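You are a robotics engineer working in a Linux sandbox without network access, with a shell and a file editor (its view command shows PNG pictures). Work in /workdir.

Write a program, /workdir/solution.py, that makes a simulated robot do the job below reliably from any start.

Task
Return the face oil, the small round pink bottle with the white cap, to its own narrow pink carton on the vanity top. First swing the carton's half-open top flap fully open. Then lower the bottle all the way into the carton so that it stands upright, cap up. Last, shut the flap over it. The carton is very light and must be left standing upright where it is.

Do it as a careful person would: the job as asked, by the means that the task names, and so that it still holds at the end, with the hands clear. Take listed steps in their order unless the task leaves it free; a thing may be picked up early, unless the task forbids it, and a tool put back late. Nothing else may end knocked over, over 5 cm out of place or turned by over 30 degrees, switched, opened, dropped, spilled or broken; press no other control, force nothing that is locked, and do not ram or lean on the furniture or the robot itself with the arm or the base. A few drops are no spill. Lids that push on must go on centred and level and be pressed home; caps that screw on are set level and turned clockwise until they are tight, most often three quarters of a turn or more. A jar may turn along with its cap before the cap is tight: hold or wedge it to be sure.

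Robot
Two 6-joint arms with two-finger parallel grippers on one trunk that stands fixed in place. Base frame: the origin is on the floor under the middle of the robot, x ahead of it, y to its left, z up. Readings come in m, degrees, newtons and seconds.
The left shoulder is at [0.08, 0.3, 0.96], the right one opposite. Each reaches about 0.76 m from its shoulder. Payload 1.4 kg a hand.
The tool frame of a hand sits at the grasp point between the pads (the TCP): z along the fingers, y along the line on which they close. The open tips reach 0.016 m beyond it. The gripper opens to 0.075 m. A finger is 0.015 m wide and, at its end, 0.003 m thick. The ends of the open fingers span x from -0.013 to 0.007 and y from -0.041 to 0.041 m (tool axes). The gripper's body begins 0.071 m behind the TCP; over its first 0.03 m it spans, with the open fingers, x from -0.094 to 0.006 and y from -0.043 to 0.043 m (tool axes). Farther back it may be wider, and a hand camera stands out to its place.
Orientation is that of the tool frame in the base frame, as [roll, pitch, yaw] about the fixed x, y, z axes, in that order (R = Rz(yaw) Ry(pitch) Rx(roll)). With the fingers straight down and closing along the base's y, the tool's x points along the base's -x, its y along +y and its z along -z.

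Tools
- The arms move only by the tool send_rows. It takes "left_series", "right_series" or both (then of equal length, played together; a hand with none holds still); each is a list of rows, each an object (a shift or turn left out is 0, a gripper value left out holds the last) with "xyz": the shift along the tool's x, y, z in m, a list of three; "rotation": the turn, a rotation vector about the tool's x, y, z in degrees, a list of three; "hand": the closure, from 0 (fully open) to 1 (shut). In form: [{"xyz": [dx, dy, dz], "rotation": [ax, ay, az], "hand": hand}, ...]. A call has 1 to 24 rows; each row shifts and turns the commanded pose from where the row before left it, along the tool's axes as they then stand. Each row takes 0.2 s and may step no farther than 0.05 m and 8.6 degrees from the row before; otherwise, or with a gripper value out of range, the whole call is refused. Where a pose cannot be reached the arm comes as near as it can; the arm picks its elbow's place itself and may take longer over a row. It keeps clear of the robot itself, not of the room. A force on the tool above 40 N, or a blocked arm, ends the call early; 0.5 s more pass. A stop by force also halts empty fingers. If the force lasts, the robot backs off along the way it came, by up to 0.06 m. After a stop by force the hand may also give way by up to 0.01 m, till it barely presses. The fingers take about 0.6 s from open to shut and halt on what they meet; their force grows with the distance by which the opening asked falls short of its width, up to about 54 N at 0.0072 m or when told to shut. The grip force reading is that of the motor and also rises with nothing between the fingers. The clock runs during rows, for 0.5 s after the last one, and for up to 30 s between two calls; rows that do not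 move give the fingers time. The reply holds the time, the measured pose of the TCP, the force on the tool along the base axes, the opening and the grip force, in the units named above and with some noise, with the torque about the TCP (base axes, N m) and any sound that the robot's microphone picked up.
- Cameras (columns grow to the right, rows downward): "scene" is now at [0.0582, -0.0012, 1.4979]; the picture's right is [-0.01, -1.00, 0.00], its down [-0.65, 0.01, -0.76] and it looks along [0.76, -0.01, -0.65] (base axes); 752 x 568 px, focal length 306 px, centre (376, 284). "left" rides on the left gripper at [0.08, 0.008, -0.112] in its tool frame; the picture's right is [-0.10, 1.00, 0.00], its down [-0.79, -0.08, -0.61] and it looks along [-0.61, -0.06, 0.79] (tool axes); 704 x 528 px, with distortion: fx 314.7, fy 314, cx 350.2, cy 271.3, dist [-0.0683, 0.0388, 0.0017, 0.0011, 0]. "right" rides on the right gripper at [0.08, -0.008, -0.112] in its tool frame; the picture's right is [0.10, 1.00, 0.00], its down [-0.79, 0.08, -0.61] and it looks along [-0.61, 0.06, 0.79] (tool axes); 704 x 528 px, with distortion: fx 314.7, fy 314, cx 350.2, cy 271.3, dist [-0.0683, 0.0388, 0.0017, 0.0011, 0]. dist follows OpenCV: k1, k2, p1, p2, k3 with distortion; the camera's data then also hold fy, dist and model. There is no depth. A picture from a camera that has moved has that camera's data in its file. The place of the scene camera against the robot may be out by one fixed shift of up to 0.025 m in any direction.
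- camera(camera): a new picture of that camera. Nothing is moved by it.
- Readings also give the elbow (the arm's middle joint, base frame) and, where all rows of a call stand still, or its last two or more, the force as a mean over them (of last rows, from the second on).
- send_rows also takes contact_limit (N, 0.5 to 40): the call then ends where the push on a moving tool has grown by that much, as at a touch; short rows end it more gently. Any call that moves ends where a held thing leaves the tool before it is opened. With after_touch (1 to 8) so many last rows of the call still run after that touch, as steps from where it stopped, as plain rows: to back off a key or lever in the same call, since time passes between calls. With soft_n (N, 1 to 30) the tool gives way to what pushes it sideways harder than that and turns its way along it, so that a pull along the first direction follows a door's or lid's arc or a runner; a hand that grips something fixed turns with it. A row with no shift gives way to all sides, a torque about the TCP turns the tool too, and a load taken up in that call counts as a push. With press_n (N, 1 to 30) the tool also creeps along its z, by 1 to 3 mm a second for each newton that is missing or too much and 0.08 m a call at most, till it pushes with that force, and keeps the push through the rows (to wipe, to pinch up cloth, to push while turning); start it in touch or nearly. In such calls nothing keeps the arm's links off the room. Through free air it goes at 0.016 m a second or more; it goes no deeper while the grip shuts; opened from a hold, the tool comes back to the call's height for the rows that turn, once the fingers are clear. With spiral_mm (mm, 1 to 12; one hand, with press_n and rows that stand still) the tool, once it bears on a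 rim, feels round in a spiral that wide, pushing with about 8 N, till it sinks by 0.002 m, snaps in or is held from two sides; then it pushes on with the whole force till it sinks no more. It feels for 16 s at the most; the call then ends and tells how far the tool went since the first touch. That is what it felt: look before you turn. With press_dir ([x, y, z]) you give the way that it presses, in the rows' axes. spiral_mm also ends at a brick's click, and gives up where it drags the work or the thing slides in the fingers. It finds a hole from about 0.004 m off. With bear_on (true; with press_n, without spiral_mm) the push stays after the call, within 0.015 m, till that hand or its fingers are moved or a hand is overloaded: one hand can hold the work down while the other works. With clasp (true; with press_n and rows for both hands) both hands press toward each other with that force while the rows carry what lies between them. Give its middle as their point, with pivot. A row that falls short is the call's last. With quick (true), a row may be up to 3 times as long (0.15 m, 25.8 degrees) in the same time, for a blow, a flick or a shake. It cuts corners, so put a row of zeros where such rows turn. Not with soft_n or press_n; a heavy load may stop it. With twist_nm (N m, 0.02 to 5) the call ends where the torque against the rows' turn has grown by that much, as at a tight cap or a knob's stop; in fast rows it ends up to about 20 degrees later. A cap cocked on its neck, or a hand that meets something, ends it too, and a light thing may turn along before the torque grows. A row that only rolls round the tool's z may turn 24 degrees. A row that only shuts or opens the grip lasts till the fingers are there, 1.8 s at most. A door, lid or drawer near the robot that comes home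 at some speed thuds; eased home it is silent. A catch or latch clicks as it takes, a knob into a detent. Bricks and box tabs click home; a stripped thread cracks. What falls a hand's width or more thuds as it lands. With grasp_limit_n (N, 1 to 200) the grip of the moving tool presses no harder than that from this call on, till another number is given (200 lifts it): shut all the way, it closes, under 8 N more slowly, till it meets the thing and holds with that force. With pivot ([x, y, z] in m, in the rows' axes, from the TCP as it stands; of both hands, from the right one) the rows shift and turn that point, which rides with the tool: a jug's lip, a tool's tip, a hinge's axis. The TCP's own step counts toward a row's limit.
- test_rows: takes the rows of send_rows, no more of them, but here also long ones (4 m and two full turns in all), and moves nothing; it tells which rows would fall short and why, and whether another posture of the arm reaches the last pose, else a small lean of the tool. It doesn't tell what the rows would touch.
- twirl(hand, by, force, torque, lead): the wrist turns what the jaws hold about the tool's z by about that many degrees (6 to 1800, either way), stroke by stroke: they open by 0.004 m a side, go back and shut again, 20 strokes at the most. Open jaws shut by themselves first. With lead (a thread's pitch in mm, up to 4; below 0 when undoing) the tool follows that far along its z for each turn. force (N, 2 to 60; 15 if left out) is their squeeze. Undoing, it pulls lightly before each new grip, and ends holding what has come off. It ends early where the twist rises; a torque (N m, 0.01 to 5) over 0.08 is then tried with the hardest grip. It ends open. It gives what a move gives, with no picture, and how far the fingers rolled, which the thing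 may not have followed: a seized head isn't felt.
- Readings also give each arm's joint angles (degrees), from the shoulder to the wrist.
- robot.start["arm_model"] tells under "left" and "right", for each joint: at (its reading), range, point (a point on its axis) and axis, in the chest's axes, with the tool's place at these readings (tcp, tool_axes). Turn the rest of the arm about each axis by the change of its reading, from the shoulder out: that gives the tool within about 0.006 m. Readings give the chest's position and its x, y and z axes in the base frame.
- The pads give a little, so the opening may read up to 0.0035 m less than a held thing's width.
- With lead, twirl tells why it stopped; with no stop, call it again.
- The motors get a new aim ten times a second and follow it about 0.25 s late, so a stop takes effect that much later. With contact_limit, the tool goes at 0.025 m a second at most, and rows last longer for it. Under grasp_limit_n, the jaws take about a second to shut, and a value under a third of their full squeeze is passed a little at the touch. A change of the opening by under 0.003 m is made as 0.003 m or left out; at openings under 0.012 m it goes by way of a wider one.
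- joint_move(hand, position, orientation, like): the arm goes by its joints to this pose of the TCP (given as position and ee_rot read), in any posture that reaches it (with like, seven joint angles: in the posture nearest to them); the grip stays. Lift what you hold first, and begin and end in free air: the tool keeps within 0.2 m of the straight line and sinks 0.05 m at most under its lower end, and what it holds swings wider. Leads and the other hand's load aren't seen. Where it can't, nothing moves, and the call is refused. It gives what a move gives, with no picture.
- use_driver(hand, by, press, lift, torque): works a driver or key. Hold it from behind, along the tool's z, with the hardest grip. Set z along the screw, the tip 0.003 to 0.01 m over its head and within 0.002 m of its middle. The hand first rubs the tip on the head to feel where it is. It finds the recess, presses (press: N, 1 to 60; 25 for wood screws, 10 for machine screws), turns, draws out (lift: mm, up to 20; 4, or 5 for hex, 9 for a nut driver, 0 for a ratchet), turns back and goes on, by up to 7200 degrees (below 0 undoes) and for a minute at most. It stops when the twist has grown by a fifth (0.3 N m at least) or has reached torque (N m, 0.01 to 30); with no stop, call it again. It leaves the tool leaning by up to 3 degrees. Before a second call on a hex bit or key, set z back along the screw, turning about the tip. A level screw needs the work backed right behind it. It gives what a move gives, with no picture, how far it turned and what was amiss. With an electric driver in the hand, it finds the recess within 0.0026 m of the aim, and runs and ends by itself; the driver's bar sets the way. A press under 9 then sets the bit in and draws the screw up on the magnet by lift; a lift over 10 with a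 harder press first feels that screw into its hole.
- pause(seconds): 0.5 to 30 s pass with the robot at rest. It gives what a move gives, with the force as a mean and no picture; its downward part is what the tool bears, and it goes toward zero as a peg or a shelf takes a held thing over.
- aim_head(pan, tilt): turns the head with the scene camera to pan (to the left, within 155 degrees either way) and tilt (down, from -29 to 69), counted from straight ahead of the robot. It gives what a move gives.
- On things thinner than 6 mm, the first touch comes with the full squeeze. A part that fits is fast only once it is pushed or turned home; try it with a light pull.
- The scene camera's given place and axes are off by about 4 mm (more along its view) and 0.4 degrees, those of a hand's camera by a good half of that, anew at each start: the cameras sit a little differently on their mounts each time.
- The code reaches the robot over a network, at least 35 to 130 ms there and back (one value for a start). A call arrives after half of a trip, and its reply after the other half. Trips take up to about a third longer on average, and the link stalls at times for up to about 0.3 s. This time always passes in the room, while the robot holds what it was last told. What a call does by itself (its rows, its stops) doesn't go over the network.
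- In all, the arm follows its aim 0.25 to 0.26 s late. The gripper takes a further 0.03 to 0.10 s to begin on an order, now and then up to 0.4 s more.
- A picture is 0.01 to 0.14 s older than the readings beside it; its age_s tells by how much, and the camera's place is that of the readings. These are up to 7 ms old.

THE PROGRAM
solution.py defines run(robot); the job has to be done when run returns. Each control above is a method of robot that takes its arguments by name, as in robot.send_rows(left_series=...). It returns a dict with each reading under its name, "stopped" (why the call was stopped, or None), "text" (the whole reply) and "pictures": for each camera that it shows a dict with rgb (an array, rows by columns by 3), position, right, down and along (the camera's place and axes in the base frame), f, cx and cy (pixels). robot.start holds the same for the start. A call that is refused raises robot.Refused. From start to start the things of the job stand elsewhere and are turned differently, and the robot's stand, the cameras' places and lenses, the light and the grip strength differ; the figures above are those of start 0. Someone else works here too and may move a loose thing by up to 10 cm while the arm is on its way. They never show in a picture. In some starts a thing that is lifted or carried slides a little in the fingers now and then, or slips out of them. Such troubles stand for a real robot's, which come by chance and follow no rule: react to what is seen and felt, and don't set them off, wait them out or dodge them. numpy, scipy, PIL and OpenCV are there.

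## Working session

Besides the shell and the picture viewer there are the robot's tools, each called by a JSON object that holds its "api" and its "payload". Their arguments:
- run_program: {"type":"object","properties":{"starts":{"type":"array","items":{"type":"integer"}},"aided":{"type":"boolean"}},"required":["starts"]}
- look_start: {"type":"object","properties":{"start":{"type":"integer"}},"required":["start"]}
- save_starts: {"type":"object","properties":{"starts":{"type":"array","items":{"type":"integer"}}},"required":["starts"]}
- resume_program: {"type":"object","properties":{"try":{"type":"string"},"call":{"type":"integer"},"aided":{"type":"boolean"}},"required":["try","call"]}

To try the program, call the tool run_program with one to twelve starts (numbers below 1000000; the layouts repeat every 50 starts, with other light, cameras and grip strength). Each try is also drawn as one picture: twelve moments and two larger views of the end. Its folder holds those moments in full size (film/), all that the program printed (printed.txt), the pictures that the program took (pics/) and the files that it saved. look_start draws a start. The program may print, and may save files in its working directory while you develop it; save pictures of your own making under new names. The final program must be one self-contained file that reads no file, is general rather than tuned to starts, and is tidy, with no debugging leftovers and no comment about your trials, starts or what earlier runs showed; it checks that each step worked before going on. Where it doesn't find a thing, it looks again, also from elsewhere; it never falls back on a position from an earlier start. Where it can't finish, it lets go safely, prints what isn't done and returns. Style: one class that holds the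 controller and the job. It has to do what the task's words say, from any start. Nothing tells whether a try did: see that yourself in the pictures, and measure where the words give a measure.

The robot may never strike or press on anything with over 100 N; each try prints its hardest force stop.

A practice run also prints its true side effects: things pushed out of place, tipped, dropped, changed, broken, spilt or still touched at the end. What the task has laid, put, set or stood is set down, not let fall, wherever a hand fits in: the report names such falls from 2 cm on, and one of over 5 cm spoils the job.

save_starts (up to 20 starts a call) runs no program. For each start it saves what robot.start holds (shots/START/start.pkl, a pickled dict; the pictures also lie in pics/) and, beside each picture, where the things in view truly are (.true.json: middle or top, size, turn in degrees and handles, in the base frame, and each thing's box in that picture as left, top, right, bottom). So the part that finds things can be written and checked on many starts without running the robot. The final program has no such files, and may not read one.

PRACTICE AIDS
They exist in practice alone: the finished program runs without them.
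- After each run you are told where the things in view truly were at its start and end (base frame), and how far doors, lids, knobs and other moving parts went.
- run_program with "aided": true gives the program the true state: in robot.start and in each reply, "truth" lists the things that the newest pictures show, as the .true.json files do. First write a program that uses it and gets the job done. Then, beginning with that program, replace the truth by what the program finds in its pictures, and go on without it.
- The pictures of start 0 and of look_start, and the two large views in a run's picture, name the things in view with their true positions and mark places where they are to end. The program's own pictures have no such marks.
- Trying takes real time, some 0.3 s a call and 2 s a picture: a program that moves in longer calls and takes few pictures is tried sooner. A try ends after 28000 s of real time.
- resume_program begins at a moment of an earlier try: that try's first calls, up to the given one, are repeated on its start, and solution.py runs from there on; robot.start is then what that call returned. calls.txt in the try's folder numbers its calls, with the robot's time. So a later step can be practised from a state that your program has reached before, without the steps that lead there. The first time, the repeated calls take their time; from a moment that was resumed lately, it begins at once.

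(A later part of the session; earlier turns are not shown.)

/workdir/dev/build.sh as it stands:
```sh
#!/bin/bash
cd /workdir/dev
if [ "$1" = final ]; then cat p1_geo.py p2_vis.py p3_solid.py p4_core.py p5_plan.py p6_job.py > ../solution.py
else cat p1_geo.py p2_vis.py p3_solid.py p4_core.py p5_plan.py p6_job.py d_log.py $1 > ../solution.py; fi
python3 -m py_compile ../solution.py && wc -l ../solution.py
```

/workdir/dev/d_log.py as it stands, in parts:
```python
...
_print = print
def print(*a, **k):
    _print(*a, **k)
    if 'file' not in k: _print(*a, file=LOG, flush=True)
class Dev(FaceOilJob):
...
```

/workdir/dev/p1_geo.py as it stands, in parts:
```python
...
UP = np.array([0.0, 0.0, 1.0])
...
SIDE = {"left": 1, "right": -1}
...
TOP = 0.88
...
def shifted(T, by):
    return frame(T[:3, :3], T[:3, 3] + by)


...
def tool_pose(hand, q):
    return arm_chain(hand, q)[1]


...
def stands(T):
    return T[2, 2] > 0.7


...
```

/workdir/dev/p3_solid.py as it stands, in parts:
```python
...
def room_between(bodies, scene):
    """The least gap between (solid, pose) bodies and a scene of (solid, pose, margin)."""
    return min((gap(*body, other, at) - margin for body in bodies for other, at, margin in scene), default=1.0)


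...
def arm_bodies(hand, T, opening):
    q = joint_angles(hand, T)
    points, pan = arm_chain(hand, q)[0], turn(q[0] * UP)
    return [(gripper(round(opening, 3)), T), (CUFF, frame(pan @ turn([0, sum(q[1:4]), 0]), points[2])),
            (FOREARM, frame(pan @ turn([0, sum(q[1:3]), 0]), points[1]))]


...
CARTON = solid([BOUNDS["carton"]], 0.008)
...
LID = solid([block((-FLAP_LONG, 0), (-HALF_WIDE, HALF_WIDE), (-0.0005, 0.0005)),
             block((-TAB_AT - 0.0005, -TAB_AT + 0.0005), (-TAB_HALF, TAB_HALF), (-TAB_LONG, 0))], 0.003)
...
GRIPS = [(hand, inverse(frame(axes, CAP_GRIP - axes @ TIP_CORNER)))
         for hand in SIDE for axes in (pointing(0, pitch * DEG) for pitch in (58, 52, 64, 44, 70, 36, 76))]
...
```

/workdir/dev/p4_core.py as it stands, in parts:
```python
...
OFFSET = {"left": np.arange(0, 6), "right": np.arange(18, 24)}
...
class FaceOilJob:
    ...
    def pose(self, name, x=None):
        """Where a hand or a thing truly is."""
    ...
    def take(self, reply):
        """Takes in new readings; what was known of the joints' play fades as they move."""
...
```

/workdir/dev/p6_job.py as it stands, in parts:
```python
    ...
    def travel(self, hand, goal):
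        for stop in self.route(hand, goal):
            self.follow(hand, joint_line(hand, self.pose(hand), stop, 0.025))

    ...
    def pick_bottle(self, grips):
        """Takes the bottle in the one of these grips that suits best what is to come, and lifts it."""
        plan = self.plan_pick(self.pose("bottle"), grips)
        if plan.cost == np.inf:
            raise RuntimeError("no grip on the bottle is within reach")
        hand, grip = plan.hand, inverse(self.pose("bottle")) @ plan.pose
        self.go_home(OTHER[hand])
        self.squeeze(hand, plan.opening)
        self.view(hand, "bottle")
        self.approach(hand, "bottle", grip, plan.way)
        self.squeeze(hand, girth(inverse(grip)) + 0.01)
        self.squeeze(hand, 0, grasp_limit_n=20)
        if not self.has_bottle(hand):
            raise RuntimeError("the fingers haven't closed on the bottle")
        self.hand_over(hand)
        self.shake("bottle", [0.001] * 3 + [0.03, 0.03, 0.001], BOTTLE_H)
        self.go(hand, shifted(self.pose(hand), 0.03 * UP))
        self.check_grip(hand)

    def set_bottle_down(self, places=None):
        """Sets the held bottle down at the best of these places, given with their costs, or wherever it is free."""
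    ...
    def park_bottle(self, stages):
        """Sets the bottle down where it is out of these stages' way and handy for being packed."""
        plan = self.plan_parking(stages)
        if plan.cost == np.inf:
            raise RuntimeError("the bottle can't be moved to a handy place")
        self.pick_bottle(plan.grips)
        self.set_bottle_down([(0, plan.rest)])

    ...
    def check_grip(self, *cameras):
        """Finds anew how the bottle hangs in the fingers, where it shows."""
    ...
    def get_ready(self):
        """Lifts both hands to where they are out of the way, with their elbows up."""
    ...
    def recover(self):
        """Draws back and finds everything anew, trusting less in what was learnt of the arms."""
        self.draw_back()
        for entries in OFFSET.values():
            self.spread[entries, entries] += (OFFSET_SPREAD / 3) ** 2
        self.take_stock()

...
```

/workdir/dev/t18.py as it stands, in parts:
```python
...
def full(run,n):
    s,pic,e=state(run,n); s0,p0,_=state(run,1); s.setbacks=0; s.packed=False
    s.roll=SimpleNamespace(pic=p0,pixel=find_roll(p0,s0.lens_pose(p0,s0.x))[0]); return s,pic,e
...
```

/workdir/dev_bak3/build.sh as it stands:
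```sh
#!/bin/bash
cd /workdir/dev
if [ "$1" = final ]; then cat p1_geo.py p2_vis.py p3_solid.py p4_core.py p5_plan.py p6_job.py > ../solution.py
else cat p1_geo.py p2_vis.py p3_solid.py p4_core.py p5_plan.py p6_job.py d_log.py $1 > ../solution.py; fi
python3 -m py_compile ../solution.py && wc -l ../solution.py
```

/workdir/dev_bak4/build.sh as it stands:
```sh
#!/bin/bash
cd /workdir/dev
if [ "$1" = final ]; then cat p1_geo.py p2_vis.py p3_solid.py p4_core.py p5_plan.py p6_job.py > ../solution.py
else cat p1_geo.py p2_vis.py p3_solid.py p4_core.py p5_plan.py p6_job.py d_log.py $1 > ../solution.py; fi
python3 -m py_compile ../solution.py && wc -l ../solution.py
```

{"api": "run_program", "payload": {"starts": [69,97,77,86], "aided": true}}

```text
start 69: the program ran to its end; ended at 612 s after 278 calls; force stops 0; side effects: oil box was pushed out of place; picture: runs/025_start69/film.png
truly, at the start (base frame, m): face oil box flap middle [0.532, 0.057, 1.009], turned to 45.0 degrees (shut 0.0, open 160.0); face oil bottle middle [0.464, 0.136, 0.922], turned -83.0 degrees; oil box top [0.535, 0.055, 0.882], turned 50.0 degrees; mirror cord middle [0.441, -0.417, 0.887]; mirror light knob middle [0.509, -0.315, 0.918], turned to 0.0 degrees (shut 0.0, open 90.0); makeup mirror middle [0.538, -0.358, 1.03], turned -146.0 degrees; face oil cap middle [0.464, 0.136, 0.971], turned -84.0 degrees; tissue box middle [0.466, -0.53, 0.936], turned -90.0 degrees; right vanity drawer middle [0.572, -0.333, 0.752], slid to 0.0 (shut 0.0, open 0.36); mirror plug middle [0.592, -0.451, 0.888], turned -108.0 degrees; face oil box middle [0.535, 0.055, 0.936], turned 50.0 degrees; cat toy pack middle [0.556, -0.538, 0.964], turned -98.0 degrees; catnip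 tube middle [0.6, -0.503, 0.938], turned -120.0 degrees; rose mist bottle middle [0.664, -0.342, 0.933], turned -125.0 degrees; paper towel roll middle [0.635, -0.2, 1.021], turned 110.0 degrees; makeup mirror head middle [0.538, -0.358, 1.173], turned to 37.0 degrees (shut -20.0, open 200.0)
truly, at the end (base frame, m): face oil box flap middle [0.556, 0.031, 1.0], turned to 160.0 degrees (shut 0.0, open 160.0); face oil bottle middle [0.669, 0.068, 0.894], turned -33.0 degrees; oil box top [0.517, 0.009, 0.882], turned -61.0 degrees; mirror light knob middle [0.509, -0.315, 0.918], turned to 0.0 degrees (shut 0.0, open 90.0); makeup mirror head middle [0.538, -0.358, 1.173], turned to 37.0 degrees (shut -20.0, open 200.0); mirror cord middle [0.441, -0.417, 0.887]; makeup mirror middle [0.538, -0.358, 1.03], turned -146.0 degrees; night light switch middle [0.384, -0.561, 1.178], slid to 0.0 (shut 0.0, open 0.01); tissue box middle [0.466, -0.53, 0.936], turned -90.0 degrees; paper towel roll middle [0.635, -0.2, 1.021], turned 110.0 degrees; night light middle [0.379, -0.582, 1.218], turned 180.0 degrees; face oil box middle [0.517, 0.009, 0.936], turned -61.0 degrees; rose mist cap middle [0.664, -0.342, 0.992], turned -125.0 degrees; catnip cap middle [0.6, -0.503, 0.994], turned -120.0 degrees; mirror plug middle [0.592, -0.451, 0.888], turned -108.0 degrees; rose mist bottle middle [0.664, -0.342, 0.933], turned -125.0 degrees
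truly, parts that move: face oil box flap turns from 0 (shut) to 160 (open) degrees: 45 at the start, 44.9 to 160 on the way, 160 at the end; mirror light knob turns from 0 (shut) to 90 (open) degrees: 0 at the start, 0 to 0 on the way, 0 at the end; right vanity drawer slides from 0 (shut) to 360 (open) mm: 0 at the start, 0 to 0 on the way, 0 at the end; makeup mirror head turns from -20 (shut) to 200 (open) degrees: 37 at the start, 37 to 37 on the way, 37 at the end; pink lotion spray button slides from 0 (shut) to 5 (open) mm: -0 at the start, -0 to -0 on the way, -0 at the end; black body mist spray button slides from 0 (shut) to 5 (open) mm: -0 at the start, -0 to -0 on the way, -0 at the end; night light switch slides from 0 (shut) to 10 (open) mm: 0 at the start, 0 to 0 on the way, 0 at the end; hair mist spray button slides from 0 (shut) to 5 (open) mm: -0 at the start, -0 to -0 on the way, -0 at the end
While lowering the bottle into the carton: the left arm was stopped: stopped in row 11 (left hand): the held thing left the tool; the commanded pose is now the measured one.
While lowering the bottle into the carton: the bottle can't be moved to a handy place.
While lowering the bottle into the carton: the bottle can't be moved to a handy place.
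While lowering the bottle into the carton: the bottle can't be moved to a handy place.
While lowering the bottle into the carton: the bottle can't be moved to a handy place.
While lowering the bottle into the carton: the bottle can't be moved to a handy place.
While lowering the bottle into the carton: the bottle can't be moved to a handy place.
While lowering the bottle into the carton: the bottle can't be moved to a handy place.
Not done: lowering the bottle into the carton, shutting the flap.

start 97: the program ran to its end; ended at 501 s after 252 calls; force stops 0; side effects: none; picture: runs/025_start97/film.png
truly, at the start (base frame, m): face oil box flap middle [0.577, 0.096, 1.009], turned to 45.0 degrees (shut 0.0, open 160.0); face oil bottle middle [0.5, 0.064, 0.922], turned 5.0 degrees; oil box top [0.58, 0.094, 0.882], turned 57.0 degrees; mirror cord middle [0.391, -0.367, 0.887]; makeup mirror middle [0.488, -0.308, 1.03], turned -146.0 degrees; right vanity drawer middle [0.522, -0.283, 0.752], slid to 0.0 (shut 0.0, open 0.36); tissue box middle [0.416, -0.48, 0.936], turned -90.0 degrees; mirror plug middle [0.542, -0.401, 0.888], turned -108.0 degrees; face oil cap middle [0.5, 0.064, 0.971], turned 5.0 degrees; rose mist bottle middle [0.614, -0.292, 0.933], turned -125.0 degrees; cat toy pack middle [0.506, -0.488, 0.964], turned -98.0 degrees; catnip tube middle [0.55, -0.453, 0.938], turned -120.0 degrees; paper towel roll middle [0.585, -0.15, 1.021], turned 110.0 degrees; face oil box middle [0.58, 0.094, 0.936], turned 57.0 degrees; makeup mirror head middle [0.488, -0.308, 1.173], turned to 37.0 degrees (shut -20.0, open 200.0); eye wash box middle [0.656, -0.258, 0.936], turned -95.0 degrees
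truly, at the end (base frame, m): face oil box flap middle [0.583, 0.091, 0.991], turned to -0.0 degrees (shut 0.0, open 160.0); oil box top [0.58, 0.093, 0.882], turned 57.0 degrees; makeup mirror head middle [0.488, -0.308, 1.173], turned to 37.0 degrees (shut -20.0, open 200.0); mirror cord middle [0.391, -0.367, 0.887]; mirror light knob middle [0.459, -0.265, 0.918], turned to 0.0 degrees (shut 0.0, open 90.0); makeup mirror middle [0.488, -0.308, 1.03], turned -146.0 degrees; tissue box middle [0.416, -0.48, 0.936], turned -90.0 degrees; paper towel roll middle [0.585, -0.15, 1.021], turned 110.0 degrees; catnip cap middle [0.55, -0.453, 0.994], turned -120.0 degrees; rose mist cap middle [0.614, -0.292, 0.992], turned -125.0 degrees; mirror plug middle [0.542, -0.401, 0.888], turned -108.0 degrees; cat toy pack middle [0.506, -0.488, 0.964], turned -98.0 degrees; catnip tube middle [0.55, -0.453, 0.938], turned -120.0 degrees; rose mist bottle middle [0.614, -0.292, 0.933], turned -125.0 degrees; micellar water cap middle [0.6, -0.455, 1.0], turned -120.0 degrees; face oil box middle [0.58, 0.093, 0.936], turned 57.0 degrees
truly, parts that move: face oil box flap turns from 0 (shut) to 160 (open) degrees: 45 at the start, -0 to 160 on the way, -0 at the end; right vanity drawer slides from 0 (shut) to 360 (open) mm: 0 at the start, 0 to 0 on the way, 0 at the end; makeup mirror head turns from -20 (shut) to 200 (open) degrees: 37 at the start, 37 to 37 on the way, 37 at the end; night light switch slides from 0 (shut) to 10 (open) mm: 0 at the start, 0 to 0 on the way, 0 at the end; eye wash box flap turns from 0 (shut) to 160 (open) degrees: -0 at the start, -0 to -0 on the way, -0 at the end; mirror light knob turns from 0 (shut) to 90 (open) degrees: 0 at the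 start, 0 to 0 on the way, 0 at the end; black body mist spray button slides from 0 (shut) to 5 (open) mm: -0 at the start, -0 to -0 on the way, -0 at the end; pink lotion spray button slides from 0 (shut) to 5 (open) mm: -0 at the start, -0 to -0 on the way, -0 at the end
While lowering the bottle into the carton: the left arm was stopped: stopped in row 11 (left hand): the held thing left the tool; the commanded pose is now the measured one.
Done.

start 77: the program ran to its end; ended at 468 s after 231 calls; force stops 0; side effects: none; picture: runs/025_start77/film.png
truly, at the start (base frame, m): face oil box flap middle [0.613, -0.108, 1.009], turned to 45.0 degrees (shut 0.0, open 160.0); face oil bottle middle [0.496, -0.047, 0.922], turned -19.0 degrees; oil box top [0.616, -0.111, 0.882], turned 44.0 degrees; mirror cord middle [0.441, -0.467, 0.887]; makeup mirror middle [0.538, -0.408, 1.03], turned -146.0 degrees; right vanity drawer middle [0.572, -0.383, 0.752], slid to 0.0 (shut 0.0, open 0.36); tissue box middle [0.466, -0.58, 0.936], turned -90.0 degrees; face oil cap middle [0.496, -0.047, 0.971], turned -19.0 degrees; mirror plug middle [0.592, -0.501, 0.888], turned -108.0 degrees; paper towel roll middle [0.635, -0.25, 1.021], turned 110.0 degrees; face oil box middle [0.616, -0.111, 0.936], turned 44.0 degrees; rose mist bottle middle [0.664, -0.392, 0.933], turned -125.0 degrees; cat toy pack middle [0.556, -0.588, 0.964], turned -98.0 degrees; rose mist cap middle [0.664, -0.392, 0.992], turned -125.0 degrees; makeup mirror head middle [0.538, -0.408, 1.173], turned to 37.0 degrees (shut -20.0, open 200.0); catnip tube middle [0.6, -0.553, 0.938], turned -120.0 degrees
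truly, at the end (base frame, m): face oil box flap middle [0.619, -0.114, 0.991], turned to -0.0 degrees (shut 0.0, open 160.0); oil box top [0.616, -0.112, 0.882], turned 45.0 degrees; mirror light knob middle [0.509, -0.365, 0.918], turned to 0.0 degrees (shut 0.0, open 90.0); makeup mirror head middle [0.538, -0.408, 1.173], turned to 37.0 degrees (shut -20.0, open 200.0); mirror cord middle [0.441, -0.467, 0.887]; makeup mirror middle [0.538, -0.408, 1.03], turned -146.0 degrees; paper towel roll middle [0.635, -0.25, 1.021], turned 110.0 degrees; night light switch middle [0.384, -0.611, 1.178], slid to 0.0 (shut 0.0, open 0.01); tissue box middle [0.466, -0.58, 0.936], turned -90.0 degrees; face oil box middle [0.616, -0.112, 0.936], turned 45.0 degrees; night light middle [0.379, -0.632, 1.218], turned 180.0 degrees; rose mist cap middle [0.664, -0.392, 0.992], turned -125.0 degrees; pink lotion spray button middle [0.688, -0.164, 1.006], slid to -0.0 (shut 0.0, open 0.005); pink lotion cap middle [0.688, -0.164, 0.998], turned -96.0 degrees; rose mist bottle middle [0.664, -0.392, 0.933], turned -125.0 degrees; mirror plug middle [0.592, -0.501, 0.888], turned -108.0 degrees
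truly, parts that move: face oil box flap turns from 0 (shut) to 160 (open) degrees: 45 at the start, -0 to 160 on the way, -0 at the end; right vanity drawer slides from 0 (shut) to 360 (open) mm: 0 at the start, 0 to 0 on the way, 0 at the end; makeup mirror head turns from -20 (shut) to 200 (open) degrees: 37 at the start, 37 to 37 on the way, 37 at the end; night light switch slides from 0 (shut) to 10 (open) mm: 0 at the start, 0 to 0 on the way, 0 at the end; pink lotion spray button slides from 0 (shut) to 5 (open) mm: -0 at the start, -0 to -0 on the way, -0 at the end; eye wash box flap turns from 0 (shut) to 160 (open) degrees: -0 at the start, -0 to -0 on the way, -0 at the end; black body mist spray button slides from 0 (shut) to 5 (open) mm: -0 at the start, -0 to -0 on the way, -0 at the end; mirror light knob turns from 0 (shut) to 90 (open) degrees: 0 at the start, 0 to 0 on the way, 0 at the end
Done.

start 86: the program ran to its end; ended at 297 s after 166 calls; force stops 0; side effects: none; picture: runs/025_start86/film.png
truly, at the start (base frame, m): face oil box flap middle [0.588, -0.083, 1.009], turned to 45.0 degrees (shut 0.0, open 160.0); face oil bottle middle [0.594, 0.025, 0.922], turned 39.0 degrees; oil box top [0.585, -0.081, 0.882], turned -122.0 degrees; mirror cord middle [0.441, -0.417, 0.887]; mirror light knob middle [0.509, -0.315, 0.918], turned to 0.0 degrees (shut 0.0, open 90.0); makeup mirror middle [0.538, -0.358, 1.03], turned -146.0 degrees; tissue box middle [0.466, -0.53, 0.936], turned -90.0 degrees; right vanity drawer middle [0.572, -0.333, 0.752], slid to 0.0 (shut 0.0, open 0.36); mirror plug middle [0.592, -0.451, 0.888], turned -108.0 degrees; cat toy pack middle [0.556, -0.538, 0.964], turned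 -98.0 degrees; face oil box middle [0.585, -0.081, 0.936], turned -122.0 degrees; catnip tube middle [0.6, -0.503, 0.938], turned -120.0 degrees; rose mist bottle middle [0.664, -0.342, 0.933], turned -125.0 degrees; paper towel roll middle [0.635, -0.2, 1.021], turned 110.0 degrees; makeup mirror head middle [0.538, -0.358, 1.173], turned to 37.0 degrees (shut -20.0, open 200.0); rose mist cap middle [0.664, -0.342, 0.992], turned -125.0 degrees
truly, at the end (base frame, m): face oil box flap middle [0.583, -0.08, 0.991], turned to 0.1 degrees (shut 0.0, open 160.0); oil box top [0.585, -0.082, 0.882], turned -123.0 degrees; mirror light knob middle [0.509, -0.316, 0.918], turned to 0.0 degrees (shut 0.0, open 90.0); makeup mirror head middle [0.538, -0.358, 1.173], turned to 37.0 degrees (shut -20.0, open 200.0); mirror cord middle [0.441, -0.417, 0.887]; makeup mirror middle [0.538, -0.358, 1.03], turned -146.0 degrees; night light switch middle [0.384, -0.561, 1.178], slid to 0.0 (shut 0.0, open 0.01); tissue box middle [0.466, -0.53, 0.936], turned -90.0 degrees; night light middle [0.379, -0.582, 1.218], turned 180.0 degrees; paper towel roll middle [0.635, -0.2, 1.021], turned 110.0 degrees; face oil box middle [0.585, -0.082, 0.936], turned -123.0 degrees; rose mist cap middle [0.664, -0.342, 0.992], turned -125.0 degrees; catnip cap middle [0.6, -0.503, 0.994], turned -120.0 degrees; mirror plug middle [0.592, -0.451, 0.888], turned -108.0 degrees; cat toy pack middle [0.556, -0.538, 0.964], turned -98.0 degrees; rose mist bottle middle [0.664, -0.342, 0.933], turned -125.0 degrees
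truly, parts that move: face oil box flap turns from 0 (shut) to 160 (open) degrees: 45 at the start, 0.1 to 160 on the way, 0.1 at the end; mirror light knob turns from 0 (shut) to 90 (open) degrees: 0 at the start, 0 to 0 on the way, 0 at the end; right vanity drawer slides from 0 (shut) to 360 (open) mm: 0 at the start, 0 to 0 on the way, 0 at the end; makeup mirror head turns from -20 (shut) to 200 (open) degrees: 37 at the start, 37 to 37 on the way, 37 at the end; night light switch slides from 0 (shut) to 10 (open) mm: 0 at the start, 0 to 0 on the way, 0 at the end; pink lotion spray button slides from 0 (shut) to 5 (open) mm: -0 at the start, -0 to -0 on the way, -0 at the end; black body mist spray button slides from 0 (shut) to 5 (open) mm: -0 at the start, -0 to -0 on the way, -0 at the end; eye wash box flap turns from 0 (shut) to 160 (open) degrees: -0 at the start, -0 to -0 on the way, -0 at the end
Done.
```

```bash
cd /workdir/dev; python3 v.py 025_start69 0 400 'go ,squeeze' | grep -n "" | sed -n '1,400p' | awk -F: '$1>=1' | cut -d: -f2- | grep -B14 -A16 -m1 "STOPPED" | cut -c1-170; echo; python3 v.py 025_start97 0 400 'go ,squeeze,route,#' | cut -c1-150; echo; python3 v.py 025_start77 0 400 'go ,squeeze,route,#' | cut -c1-150; grep -h "read_flap" ../runs/025_start77/say.txt | cut -c1-130
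```

```text
c128 read_flap#49 True {'carton': 123, 'flap': 45} fl 161/160 box-2-6 -0° @536,56,139 t0 bot-1-8+0 z0 t0/0
c128 >> pack_bottle
c128 >> open_flap
c128 PLAN pick c3.2 L (-15 52 0) in bottle (-15 52 0) open .05
c128 >> pick_bottle
c128 PLAN pick c3.2 L (-15 52 0) in bottle (-15 52 0) open .05
c128 route R 1 [ .28 -0.27 1.08] (10 30 0) doubt .0005
c130 route L 2 [0.531 .19 1.04 ] (-27 50 0) doubt .0006
c133 #50 L b b.84/65 c.84/179 f.61/56 su 1.3 fl 161/160 box-1-6 +0° @536,56,139 t0 bot-1-8+0 z0 t0/0
c133 route L 1 [0.596 .156 1.007] (-15 52 0) doubt .0005
c135 #51 L b b.84/95 c.78/174 f.88/16 su .9 fl 161/160 box-1-6 +0° @536,56,139 t0 bot-1-8+0 z0 t0/0
c137 #52 L b b.81/107 c.85/95 su .9 fl 161/160 box-2-6 +0° @536,56,139 t0 bot-1-8+0 z0 t0/0
c139 #53 L b b.84/113 c.96/77 su 2.3 fl 161/160 box-1-6 +0° @536,56,139 t0 bot-1-8+0 z0 t0/0
c141 #54 L b b.82/116 c.95/48 su 1.2 fl 161/160 box-1-6 +0° @536,56,139 t0 bot-1-8+0 z0 t0/0
c145 STOPPED stopped in row 11 (L hand): the held thing L the tool; the commanded pose is now the measured one
While lowering the bottle into the carton: the L arm was stopped: stopped in row 11 (L hand): the held thing L the tool; the commanded pose is now the measured one.
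c145 >> recover
c146 route L 1 [0.28 .27 1.08] (-10 30 0) doubt .0016
c149 search#55 c fl 161/160 box-2-7 +0° @517,9,29 t0
c149 find#55 scene c fl 161/160 box-2-7 +0° @517,9,29 t0
c150 search#56 b fl 161/160 box-2-7 +0° @517,9,29 t0 bot-5-2+1 z-28 t90/91
c150 find#56 scene b fl 161/160 box-2-7 +0° @517,9,29 t0 bot-5-2+1 z-28 t90/91
c150 route L 1 [0.37 .088 1.062] (-33 50 0) doubt .0039
c152 find#57 L c fl 161/160 box-2-7 +0° @517,9,29 t0 bot-5-2+1 z-28 t90/91
c152 route R 1 [ .418 -0.136 1.062] (58 50 0) doubt .0040
c154 find#58 R c fl 161/160 box-2-7 -0° @517,9,29 t0 bot-6-2+1 z-28 t90/91
c154 route L 1 [0.431 .047 1.047] (-33 50 0) doubt .0009
c155 route R 1 [ .474 -0.084 1.047] (70 50 0) doubt .0009
c159 read_flap#61 True {'carton': 136, 'flap': 32} fl 161/160 box-3-7 +0° @517,9,29 t0 bot-2-6+1 z-28 t90/91
c160 cap#62 False
c160 >> find_bottle

c0 >> get_ready
c21 >> find_bottle
c24 >> open_flap
c24 PLAN flap c6.5 84 c4.1 press(-101 86 40) push L(137 84 -80) ; 160 c1.2 press(-92 74 -0) push L(164 58 -40)
c24 PLAN flap c4.6 102 c2.8 grip(180 74 0) push R(-101 84 40) ; 160 c0.6 press(-92 86 -0) push L(155 58 0)
c24 >> park_bottle
c24 PLAN park c3.9 (array([0.645, .201, .88 ]), array([0., ., 1.]))
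c24 >> pick_bottle
c24 PLAN pick c0.1 L (8 52 0) in bottle (8 52 0) open .05
c42 >> set_bottle_down
c55 PLAN flap c4.7 102 c2.8 grip(180 74 0) push R(-101 84 40) ; 160 c0.6 press(-92 86 0) push L(155 58 0)
c55 >> hold_carton
c66 >> push_flap
c84 >> release_carton
c95 PLAN flap c1.2 160 c0.6 press(-92 86 -0) push L(155 58 -0)
c96 >> hold_carton
c107 lean R 3 moved [ .3 .3 -2. ] F [-0.7, -1.1, 3.6]
c107 >> push_flap
c125 >> release_carton
c134 >> pack_bottle
c134 >> open_flap
c134 PLAN pick c3.1 L (-22 58 0) in bottle (-22 58 0) open .05
c134 >> pick_bottle
c134 PLAN pick c3.1 L (-22 58 0) in bottle (-22 58 0) open .05
c149 STOPPED stopped in row 11 (L hand): the held thing L the tool; the commanded pose is now the measured one
While lowering the bottle into the carton: the L arm was stopped: stopped in row 11 (L hand): the held thing L the tool; the commanded pose is now the
c149 >> recover
c163 >> find_bottle
c165 >> pack_bottle
c165 >> open_flap
c165 PLAN pick c3.1 L (-35 58 0) in bottle (-35 58 0) open .05
c165 >> pick_bottle
c165 PLAN pick c3.1 L (-35 58 0) in bottle (-35 58 0) open .05
c181 >> lower_bottle
c213 >> shut_flap
c213 PLAN flap c1.4 0 c0.8 push L(-169 84 0)
c216 >> push_flap
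c242 SOUND heard: thud
Done.
c252 END flap .6 box [0.5798 .0946] 147.3 | T flap -0.0 box [0.58, .093] 147.0 tilt 0 bot [0.582, .092, .952] 0 cpu 102


c0 >> get_ready
c19 >> find_bottle
c21 >> open_flap
c21 PLAN flap cinf 
c21 PLAN flap c6.6 102 c4.1 grip(180 74 0) push R(-115 84 80) ; 160 c1.3 press(-106 86 -0) push L(-180 71 0)
c21 >> park_bottle
c21 PLAN park c4.2 (array([0.558, .092, .88 ]), array([0., ., 1.]))
c21 >> pick_bottle
c21 PLAN pick c0.0 L (-39 52 0) in bottle (-39 52 0) open .05
c38 >> set_bottle_down
c50 PLAN flap c6.6 102 c4.0 grip(180 74 0) push R(-115 84 80) ; 160 c1.3 press(-106 86 -0) push L(-180 71 -0)
c50 PLAN flap c6.6 102 c4.0 grip(180 74 0) push R(-115 84 80) ; 160 c1.3 press(-106 86 -0) push L(-180 71 -0)
c50 >> hold_carton
c62 >> push_flap
c80 >> release_carton
c90 PLAN flap c1.9 160 c1.3 press(-106 86 -0) push L(-180 71 0)
c91 >> hold_carton
c102 lean R 3 moved [-0.7 .2 -2.2] F [-0.8, -0.7, 4.7]
c102 >> push_flap
c122 >> release_carton
c131 >> pack_bottle
c131 >> open_flap
c131 PLAN pick c3.2 R (38 64 0) in bottle (38 64 0) open .05
c131 >> pick_bottle
c131 PLAN pick c3.2 R (38 64 0) in bottle (38 64 0) open .05
c149 >> lower_bottle
c195 >> shut_flap
c195 PLAN flap c1.3 0 c0.7 push L(-180 84 0)
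c198 >> push_flap
c220 SOUND heard: thud
Done.
c231 END flap .1 box [ .6039 -0.1222] 133.2 | T flap -0.0 box [0.616, -0.112] 135.0 tilt 0 bot [0.617, -0.11, .924] 0 cpu 105

 31.2 c19   read_flap#8 True {'carton': 168, 'flap': 39} | flap 45.3 box [ 0.6034 -0.1161] 133.4 bot [ 0.485  -0.0499  0.9224] 0.0
217.2 c90   read_flap#34 True {'carton': 129, 'flap': 30} | flap 102.4 box [ 0.6062 -0.1201] 133.2 bot [0.5581 0.0909 0.9225] 0.0 
302.3 c131   read_flap#49 True {'carton': 124, 'flap': 52} | flap 160.5 box [ 0.6063 -0.1208] 133.1 bot [0.5584 0.0906 0.9226] 0.0
455.2 c228   read_flap#97 True {'carton': 160, 'flap': 10} | flap 0.1 box [ 0.6039 -0.1222] 133.2 | T flap -0.0 box [0.616, -0.112
```

View /workdir/runs/025_start69/film.png

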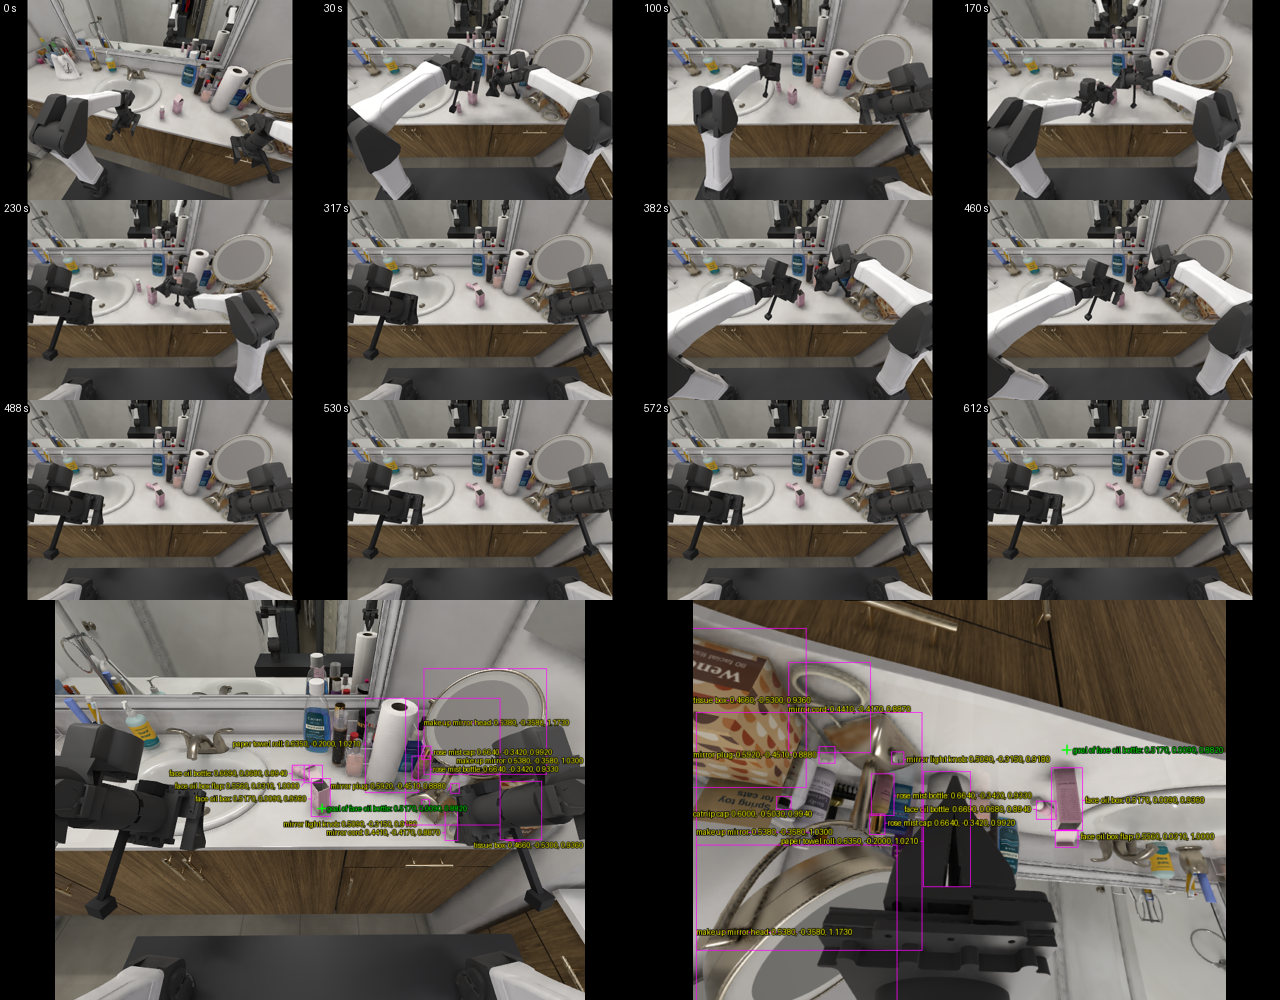

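```bash
cd /workdir/dev; python3 v.py 025_start69 139 150 | cut -c1-150; sed -n '143,150p' ../runs/025_start69/calls.txt | cut -c1-200; cat > t23.py <<'E'
from t18 import *
s,pic,e=full('025_start69',54); M=pickle.load(open('/workdir/runs/025_start69/moves.pkl','rb'))
q0=s.arms['left'].angles
k=[i for i,m in enumerate(M) if m[0]=='left' and np.abs(m[7]-q0).max()<1e-4][-1]
C=[(CARTON,s.pose('carton'),0)]; F=[(LID,s.pose('flap'),0)]
print('now',[round(room_between(arm_bodies('left',s.pose('left'),0),X)*1e3,1) for X in (C,F)], s.pose('left')[:3,3])
for m in M[k+1:k+3]:
    print(m[0],'from',tool_pose(m[0],m[2]+s.x[OFFSET[m[0]]])[:3,3].round(3))
    for q in m[5]:
        T=tool_pose(m[0],q+s.x[OFFSET[m[0]]]); print('  ',T[:3,3].round(3),ang(T),[round(room_between(arm_bodies(m[0],T,0),X)*1e3,1) for X in (C,F)])
E
python3 t23.py
```

```text
c139 #53 L b b.84/113 c.96/77 su 2.3 fl 161/160 box-1-6 +0° @536,56,139 t0 bot-1-8+0 z0 t0/0
c140 go L [0.6301 .1467 .987 ] miss [-0.5 .9 -1.4] F [-8.1, 1.8, -1.3]
c141 #54 L b b.82/116 c.95/48 su 1.2 fl 161/160 box-1-6 +0° @536,56,139 t0 bot-1-8+0 z0 t0/0
c142 go L [0.6302 .1467 .987 ] miss [-0. -0.8 -0.2] F [-2.1, 1.9, .5]
c143 squeeze L .0338 .0337 .1
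c144 squeeze L 0 .0234 16.4
c145 STOPPED stopped in row 11 (L hand): the held thing L the tool; the commanded pose is now the measured one
While lowering the bottle into the carton: the L arm was stopped: stopped in row 11 (L hand): the held thing L the tool; the commanded pose is now the
c145 >> recover
c146 squeeze L .0316 .0317 .1
c146 route L 1 [0.28 .27 1.08] (-10 30 0) doubt .0016
c149 search#55 c fl 161/160 box-2-7 +0° @517,9,29 t0
c149 find#55 scene c fl 161/160 box-2-7 +0° @517,9,29 t0
c150 search#56 b fl 161/160 box-2-7 +0° @517,9,29 t0 bot-5-2+1 z-28 t90/91
c150 find#56 scene b fl 161/160 box-2-7 +0° @517,9,29 t0 bot-5-2+1 z-28 t90/91
c150 route L 1 [0.37 .088 1.062] (-33 50 0) doubt .0039
143 303.9 s send_rows
144 305.5 s send_rows
145 308.7 s send_rows
146 309.7 s send_rows
147 314.8 s send_rows
148 315.8 s aim_head
149 315.9 s camera
150 316.8 s camera
now [np.float64(44.5), np.float64(37.6)] [0.62961628 0.14760273 0.98565704]
left from [0.63  0.149 0.985]
   [0.63  0.147 0.986] ( -15 52  -0) [np.float64(44.0), np.float64(37.7)]
   [0.63  0.146 0.986] ( -15 52   0) [np.float64(43.8), np.float64(38.2)]
left from [0.628 0.143 1.01 ]
   [0.613 0.154 1.021] ( -15 50   0) [np.float64(51.2), np.float64(47.6)]
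   [0.594 0.164 1.032] ( -15 48   0) [np.float64(56.4), np.float64(48.4)]
   [0.574 0.174 1.043] ( -14 47   0) [np.float64(72.2), np.float64(47.2)]
   [0.552 0.184 1.053] ( -14 46   0) [np.float64(39.1), np.float64(58.5)]
   [0.53  0.193 1.062] ( -13 44   0) [np.float64(57.2), np.float64(65.8)]
   [0.508 0.203 1.069] ( -13 43   0) [np.float64(75.4), np.float64(34.3)]
   [0.484 0.212 1.075] ( -13 41   0) [np.float64(93.8), np.float64(52.3)]
   [0.46 0.22 1.08] ( -12 40   0) [np.float64(112.2), np.float64(70.8)]
   [0.436 0.229 1.084] ( -12 39   0) [np.float64(130.5), np.float64(89.6)]
   [0.411 0.236 1.086] ( -12 37   0) [np.float64(148.8), np.float64(108.5)]
   [0.386 0.244 1.088] ( -11 36   0) [np.float64(166.9), np.float64(127.4)]
   [0.361 0.251 1.088] ( -11 34   0) [np.float64(184.7), np.float64(146.2)]
   [0.336 0.257 1.087] ( -11 33   0) [np.float64(202.3), np.float64(164.9)]
   [0.311 0.263 1.084] ( -10 32   0) [np.float64(219.5), np.float64(183.4)]
   [0.295 0.267 1.082] ( -10 31   0) [np.float64(230.4), np.float64(195.0)]
   [0.287 0.268 1.081] ( -10 30   0) [np.float64(235.7), np.float64(200.8)]
   [0.283 0.269 1.08 ] ( -10 30   0) [np.float64(238.4), np.float64(203.7)]
   [0.281 0.27  1.08 ] ( -10 30   0) [np.float64(239.7), np.float64(205.1)]
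   [0.28 0.27 1.08] ( -10 30   0) [np.float64(240.4), np.float64(205.9)]
```

```bash
cd /workdir/dev; cat > x.py <<'E'
def run(robot):
    def rep(w):
        r = robot.camera(camera='scene'); T = {t['name']: t for t in r['truth']}
        _print(w, r['time'], 'box', T.get('oil box'), 'bottle', {k: T.get('face oil bottle', {}).get(k) for k in ('centre', 'tilt')}, r['left_position'])
    for i in range(4):
        rep(i); robot.pause(seconds=0.5 if i < 2 else 4)
E
./build.sh x.py
```

```text
1782 ../solution.py
```

{"api": "resume_program", "payload": {"try": "025_start69", "call": 145, "aided": true}}

```text
start 69: the program crashed; ended at 309 s after 1 calls; force stops 0; side effects: oil box was pushed out of place; picture: runs/026_start69/film.png
truly, at the start (base frame, m): face oil box flap middle [0.532, 0.057, 1.009], turned to 45.0 degrees (shut 0.0, open 160.0); face oil bottle middle [0.464, 0.136, 0.922], turned -83.0 degrees; oil box top [0.535, 0.055, 0.882], turned 50.0 degrees; mirror cord middle [0.441, -0.417, 0.887]; mirror light knob middle [0.509, -0.315, 0.918], turned to 0.0 degrees (shut 0.0, open 90.0); makeup mirror middle [0.538, -0.358, 1.03], turned -146.0 degrees; face oil cap middle [0.464, 0.136, 0.971], turned -84.0 degrees; tissue box middle [0.466, -0.53, 0.936], turned -90.0 degrees; right vanity drawer middle [0.572, -0.333, 0.752], slid to 0.0 (shut 0.0, open 0.36); mirror plug middle [0.592, -0.451, 0.888], turned -108.0 degrees; face oil box middle [0.535, 0.055, 0.936], turned 50.0 degrees; cat toy pack middle [0.556, -0.538, 0.964], turned -98.0 degrees; catnip tube middle [0.6, -0.503, 0.938], turned -120.0 degrees; rose mist bottle middle [0.664, -0.342, 0.933], turned -125.0 degrees; paper towel roll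 middle [0.635, -0.2, 1.021], turned 110.0 degrees; makeup mirror head middle [0.538, -0.358, 1.173], turned to 37.0 degrees (shut -20.0, open 200.0)
truly, at the end (base frame, m): face oil box flap middle [0.556, 0.031, 1.0], turned to 160.0 degrees (shut 0.0, open 160.0); face oil bottle middle [0.653, 0.079, 0.894], turned -33.0 degrees; oil box top [0.517, 0.009, 0.882], turned -61.0 degrees; face oil cap middle [0.627, 0.038, 0.894], turned -33.0 degrees; face oil box middle [0.517, 0.009, 0.936], turned -61.0 degrees; mouthwash bottle middle [0.828, 0.019, 1.009], turned -104.0 degrees; black body mist bottle middle [0.743, -0.06, 0.968], turned -102.0 degrees; black body mist spray button middle [0.743, -0.06, 1.068], slid to -0.0 (shut 0.0, open 0.005); black body mist cap middle [0.743, -0.06, 1.062], turned -102.0 degrees; mouthwash cap middle [0.828, 0.019, 1.128], turned -104.0 degrees; pink lotion spray button middle [0.688, -0.114, 1.006], slid to -0.0 (shut 0.0, open 0.005); pink lotion cap middle [0.688, -0.114, 0.998], turned -96.0 degrees; mirror light knob middle [0.509, -0.315, 0.918], turned to 0.0 degrees (shut 0.0, open 90.0); pink lotion bottle middle [0.688, -0.114, 0.937], turned -96.0 degrees; mirror cord middle [0.441, -0.417, 0.887]; makeup mirror head middle [0.538, -0.358, 1.173], turned to 37.0 degrees (shut -20.0, open 200.0)
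truly, parts that move: face oil box flap turns from 0 (shut) to 160 (open) degrees: 45 at the start, 44.9 to 160 on the way, 160 at the end; mirror light knob turns from 0 (shut) to 90 (open) degrees: 0 at the start, 0 to 0 on the way, 0 at the end; right vanity drawer slides from 0 (shut) to 360 (open) mm: 0 at the start, 0 to 0 on the way, 0 at the end; makeup mirror head turns from -20 (shut) to 200 (open) degrees: 37 at the start, 37 to 37 on the way, 37 at the end; pink lotion spray button slides from 0 (shut) to 5 (open) mm: -0 at the start, -0 to -0 on the way, -0 at the end; black body mist spray button slides from 0 (shut) to 5 (open) mm: -0 at the start, -0 to -0 on the way, -0 at the end; cold tap lever turns from 0 (shut) to 75 (open) degrees: 0 at the start, 0 to 0 on the way, 0 at the end
Traceback (most recent call last):
  File "solution.py", line 1782, in run
    rep(i); robot.pause(seconds=0.5 if i < 2 else 4)
    ~~~^^^
  File "solution.py", line 1780, in rep
    _print(w, r['time'], 'box', T.get('oil box'), 'bottle', {k: T.get('face oil bottle', {}).get(k) for k in ('centre', 'tilt')}, r['left_position'])
              ~^^^^^^^^
KeyError: 'time'
```

```bash
cd /workdir/dev; cat > x.py <<'E'
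def run(robot):
    def rep(w):
        r = robot.camera(camera='scene'); T = {t['name']: t for t in r['truth']}; robot.camera(camera='left')
        _print(w, 'box', T.get('oil box', {}).get('top'), T.get('oil box', {}).get('yaw'), 'bottle', {k: T.get('face oil bottle', {}).get(k) for k in ('centre', 'tilt')})
    R = Rotation.from_euler("xyz", robot.start["left_ee_rot"], degrees=True).as_matrix()
    rep('before')
    for i in range(5):
        r = robot.send_rows(left_series=[{'xyz': (R.T @ [0, 0, 0.004]).tolist()}] * 2); _print(r['time'], r['stopped'], r['left_position'], r['left_opening'], r['left_ft_force']); rep(i)
E
./build.sh x.py
```

```text
1784 ../solution.py
```

{"api": "resume_program", "payload": {"try": "025_start69", "call": 144, "aided": true}}

```text
start 69: the program ran to its end; ended at 312 s after 17 calls; force stops 0; side effects: none; picture: runs/027_start69/film.png
truly, at the start (base frame, m): face oil box flap middle [0.532, 0.057, 1.009], turned to 45.0 degrees (shut 0.0, open 160.0); face oil bottle middle [0.464, 0.136, 0.922], turned -83.0 degrees; oil box top [0.535, 0.055, 0.882], turned 50.0 degrees; mirror cord middle [0.441, -0.417, 0.887]; mirror light knob middle [0.509, -0.315, 0.918], turned to 0.0 degrees (shut 0.0, open 90.0); makeup mirror middle [0.538, -0.358, 1.03], turned -146.0 degrees; face oil cap middle [0.464, 0.136, 0.971], turned -84.0 degrees; tissue box middle [0.466, -0.53, 0.936], turned -90.0 degrees; right vanity drawer middle [0.572, -0.333, 0.752], slid to 0.0 (shut 0.0, open 0.36); mirror plug middle [0.592, -0.451, 0.888], turned -108.0 degrees; face oil box middle [0.535, 0.055, 0.936], turned 50.0 degrees; cat toy pack middle [0.556, -0.538, 0.964], turned -98.0 degrees; catnip tube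 middle [0.6, -0.503, 0.938], turned -120.0 degrees; rose mist bottle middle [0.664, -0.342, 0.933], turned -125.0 degrees; paper towel roll middle [0.635, -0.2, 1.021], turned 110.0 degrees; makeup mirror head middle [0.538, -0.358, 1.173], turned to 37.0 degrees (shut -20.0, open 200.0)
truly, at the end (base frame, m): face oil box flap middle [0.502, 0.086, 1.0], turned to 160.0 degrees (shut 0.0, open 160.0); face oil bottle middle [0.633, 0.15, 0.923], turned -95.0 degrees; oil box top [0.536, 0.056, 0.882], turned 49.0 degrees; face oil cap middle [0.633, 0.151, 0.971], turned -95.0 degrees; face oil box middle [0.536, 0.056, 0.936], turned 49.0 degrees; mouthwash bottle middle [0.828, 0.019, 1.009], turned -104.0 degrees; black body mist spray button middle [0.743, -0.06, 1.068], slid to -0.0 (shut 0.0, open 0.005); black body mist cap middle [0.743, -0.06, 1.062], turned -102.0 degrees; black body mist bottle middle [0.743, -0.06, 0.968], turned -102.0 degrees; mouthwash cap middle [0.828, 0.019, 1.128], turned -104.0 degrees; pink lotion spray button middle [0.688, -0.114, 1.006], slid to -0.0 (shut 0.0, open 0.005); pink lotion cap middle [0.688, -0.114, 0.998], turned -96.0 degrees; mirror light knob middle [0.509, -0.315, 0.918], turned to 0.0 degrees (shut 0.0, open 90.0); mirror cord middle [0.441, -0.417, 0.887]; pink lotion bottle middle [0.688, -0.114, 0.937], turned -96.0 degrees; makeup mirror head middle [0.538, -0.358, 1.173], turned to 37.0 degrees (shut -20.0, open 200.0)
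truly, parts that move: face oil box flap turns from 0 (shut) to 160 (open) degrees: 45 at the start, 44.9 to 160 on the way, 160 at the end; mirror light knob turns from 0 (shut) to 90 (open) degrees: 0 at the start, 0 to 0 on the way, 0 at the end; right vanity drawer slides from 0 (shut) to 360 (open) mm: 0 at the start, 0 to 0 on the way, 0 at the end; makeup mirror head turns from -20 (shut) to 200 (open) degrees: 37 at the start, 37 to 37 on the way, 37 at the end; pink lotion spray button slides from 0 (shut) to 5 (open) mm: -0 at the start, -0 to -0 on the way, -0 at the end; black body mist spray button slides from 0 (shut) to 5 (open) mm: -0 at the start, -0 to -0 on the way, -0 at the end; cold tap lever turns from 0 (shut) to 75 (open) degrees: 0 at the start, 0 to 0 on the way, 0 at the end
before box [0.536, 0.056, 0.882] 49.0 bottle {'centre': [0.636, 0.152, 0.923], 'tilt': 1}
306.7 None [0.6284, 0.1503, 0.9897] 0.0234 [-7.1, 2.9, -2.6]
0 box [0.536, 0.056, 0.882] 49.0 bottle {'centre': [0.633, 0.153, 0.923], 'tilt': 2}
307.8 None [0.6292, 0.1501, 0.9974] 0.0234 [-5.2, 1.6, -3.0]
1 box [0.536, 0.056, 0.882] 49.0 bottle {'centre': [0.634, 0.152, 0.931], 'tilt': 1}
308.9 None [0.6293, 0.1503, 1.0069] 0.0234 [-7.7, 2.1, -2.6]
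2 box [0.536, 0.056, 0.882] 49.0 bottle {'centre': [0.634, 0.152, 0.941], 'tilt': 1}
310.8 stopped in row 2 (left hand): the held thing left the tool; the commanded pose is now the measured one [0.6318, 0.1492, 1.0221] 0.0007 [1.6, 0.7, 1.8]
3 box [0.536, 0.056, 0.882] 49.0 bottle {'centre': [0.631, 0.149, 0.923], 'tilt': 2}
311.9 None [0.6305, 0.1498, 1.0276] 0.0007 [-2.4, 0.2, -2.1]
4 box [0.536, 0.056, 0.882] 49.0 bottle {'centre': [0.633, 0.148, 0.922], 'tilt': 1}
```

```bash
cd /workdir/dev; sed -i 's/self.squeeze(hand, 0, grasp_limit_n=20)/self.squeeze(hand, 0, grasp_limit_n=7)/' p6_job.py; cat > x.py <<'E'
def run(robot):
    s = Dev(robot)
    def rep(w):
        s.robot.camera(camera='scene'); b = s.T['face oil bottle']; print(w, b['centre'], 'tilt', b['tilt'], 'box', s.T['oil box']['top'][:2], s.T['oil box']['yaw'])
    try:
        s.get_ready(); bad = 0
        for i in range(12):
            try:
                if bad: s.recover()
                bad = 0; B = s.pose('bottle')
                if not stands(B): s.park_bottle([]); rep('%d parked' % i); continue
                s.pick_bottle([(abs(np.arccos(-H[2, 2]) - 1), h, H) for h, H in GRIPS]); h = s.carrier; F = s.reading[h + '_gripper_force']
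                s.travel(h, shifted(s.pose(h), 0.1 * UP)); s.check_grip(h); s.set_bottle_down([(0, B)]); rep('%d ok F%.0f' % (i, F))
            except RuntimeError as e:
                bad = 1; z = max(s.pose(h)[2, 3] for h in SIDE if h == s.carrier) - TOP - .107 if s.carrier else -1; s.take(s.robot.pause(seconds=1)); rep('%d %s z%.3f' % (i, str(e)[:70], z))
    except Exception: traceback.print_exc()
    finally: pickle.dump(s.log, open('log.pkl', 'wb'))
E
./build.sh x.py
```

```text
1793 ../solution.py
```

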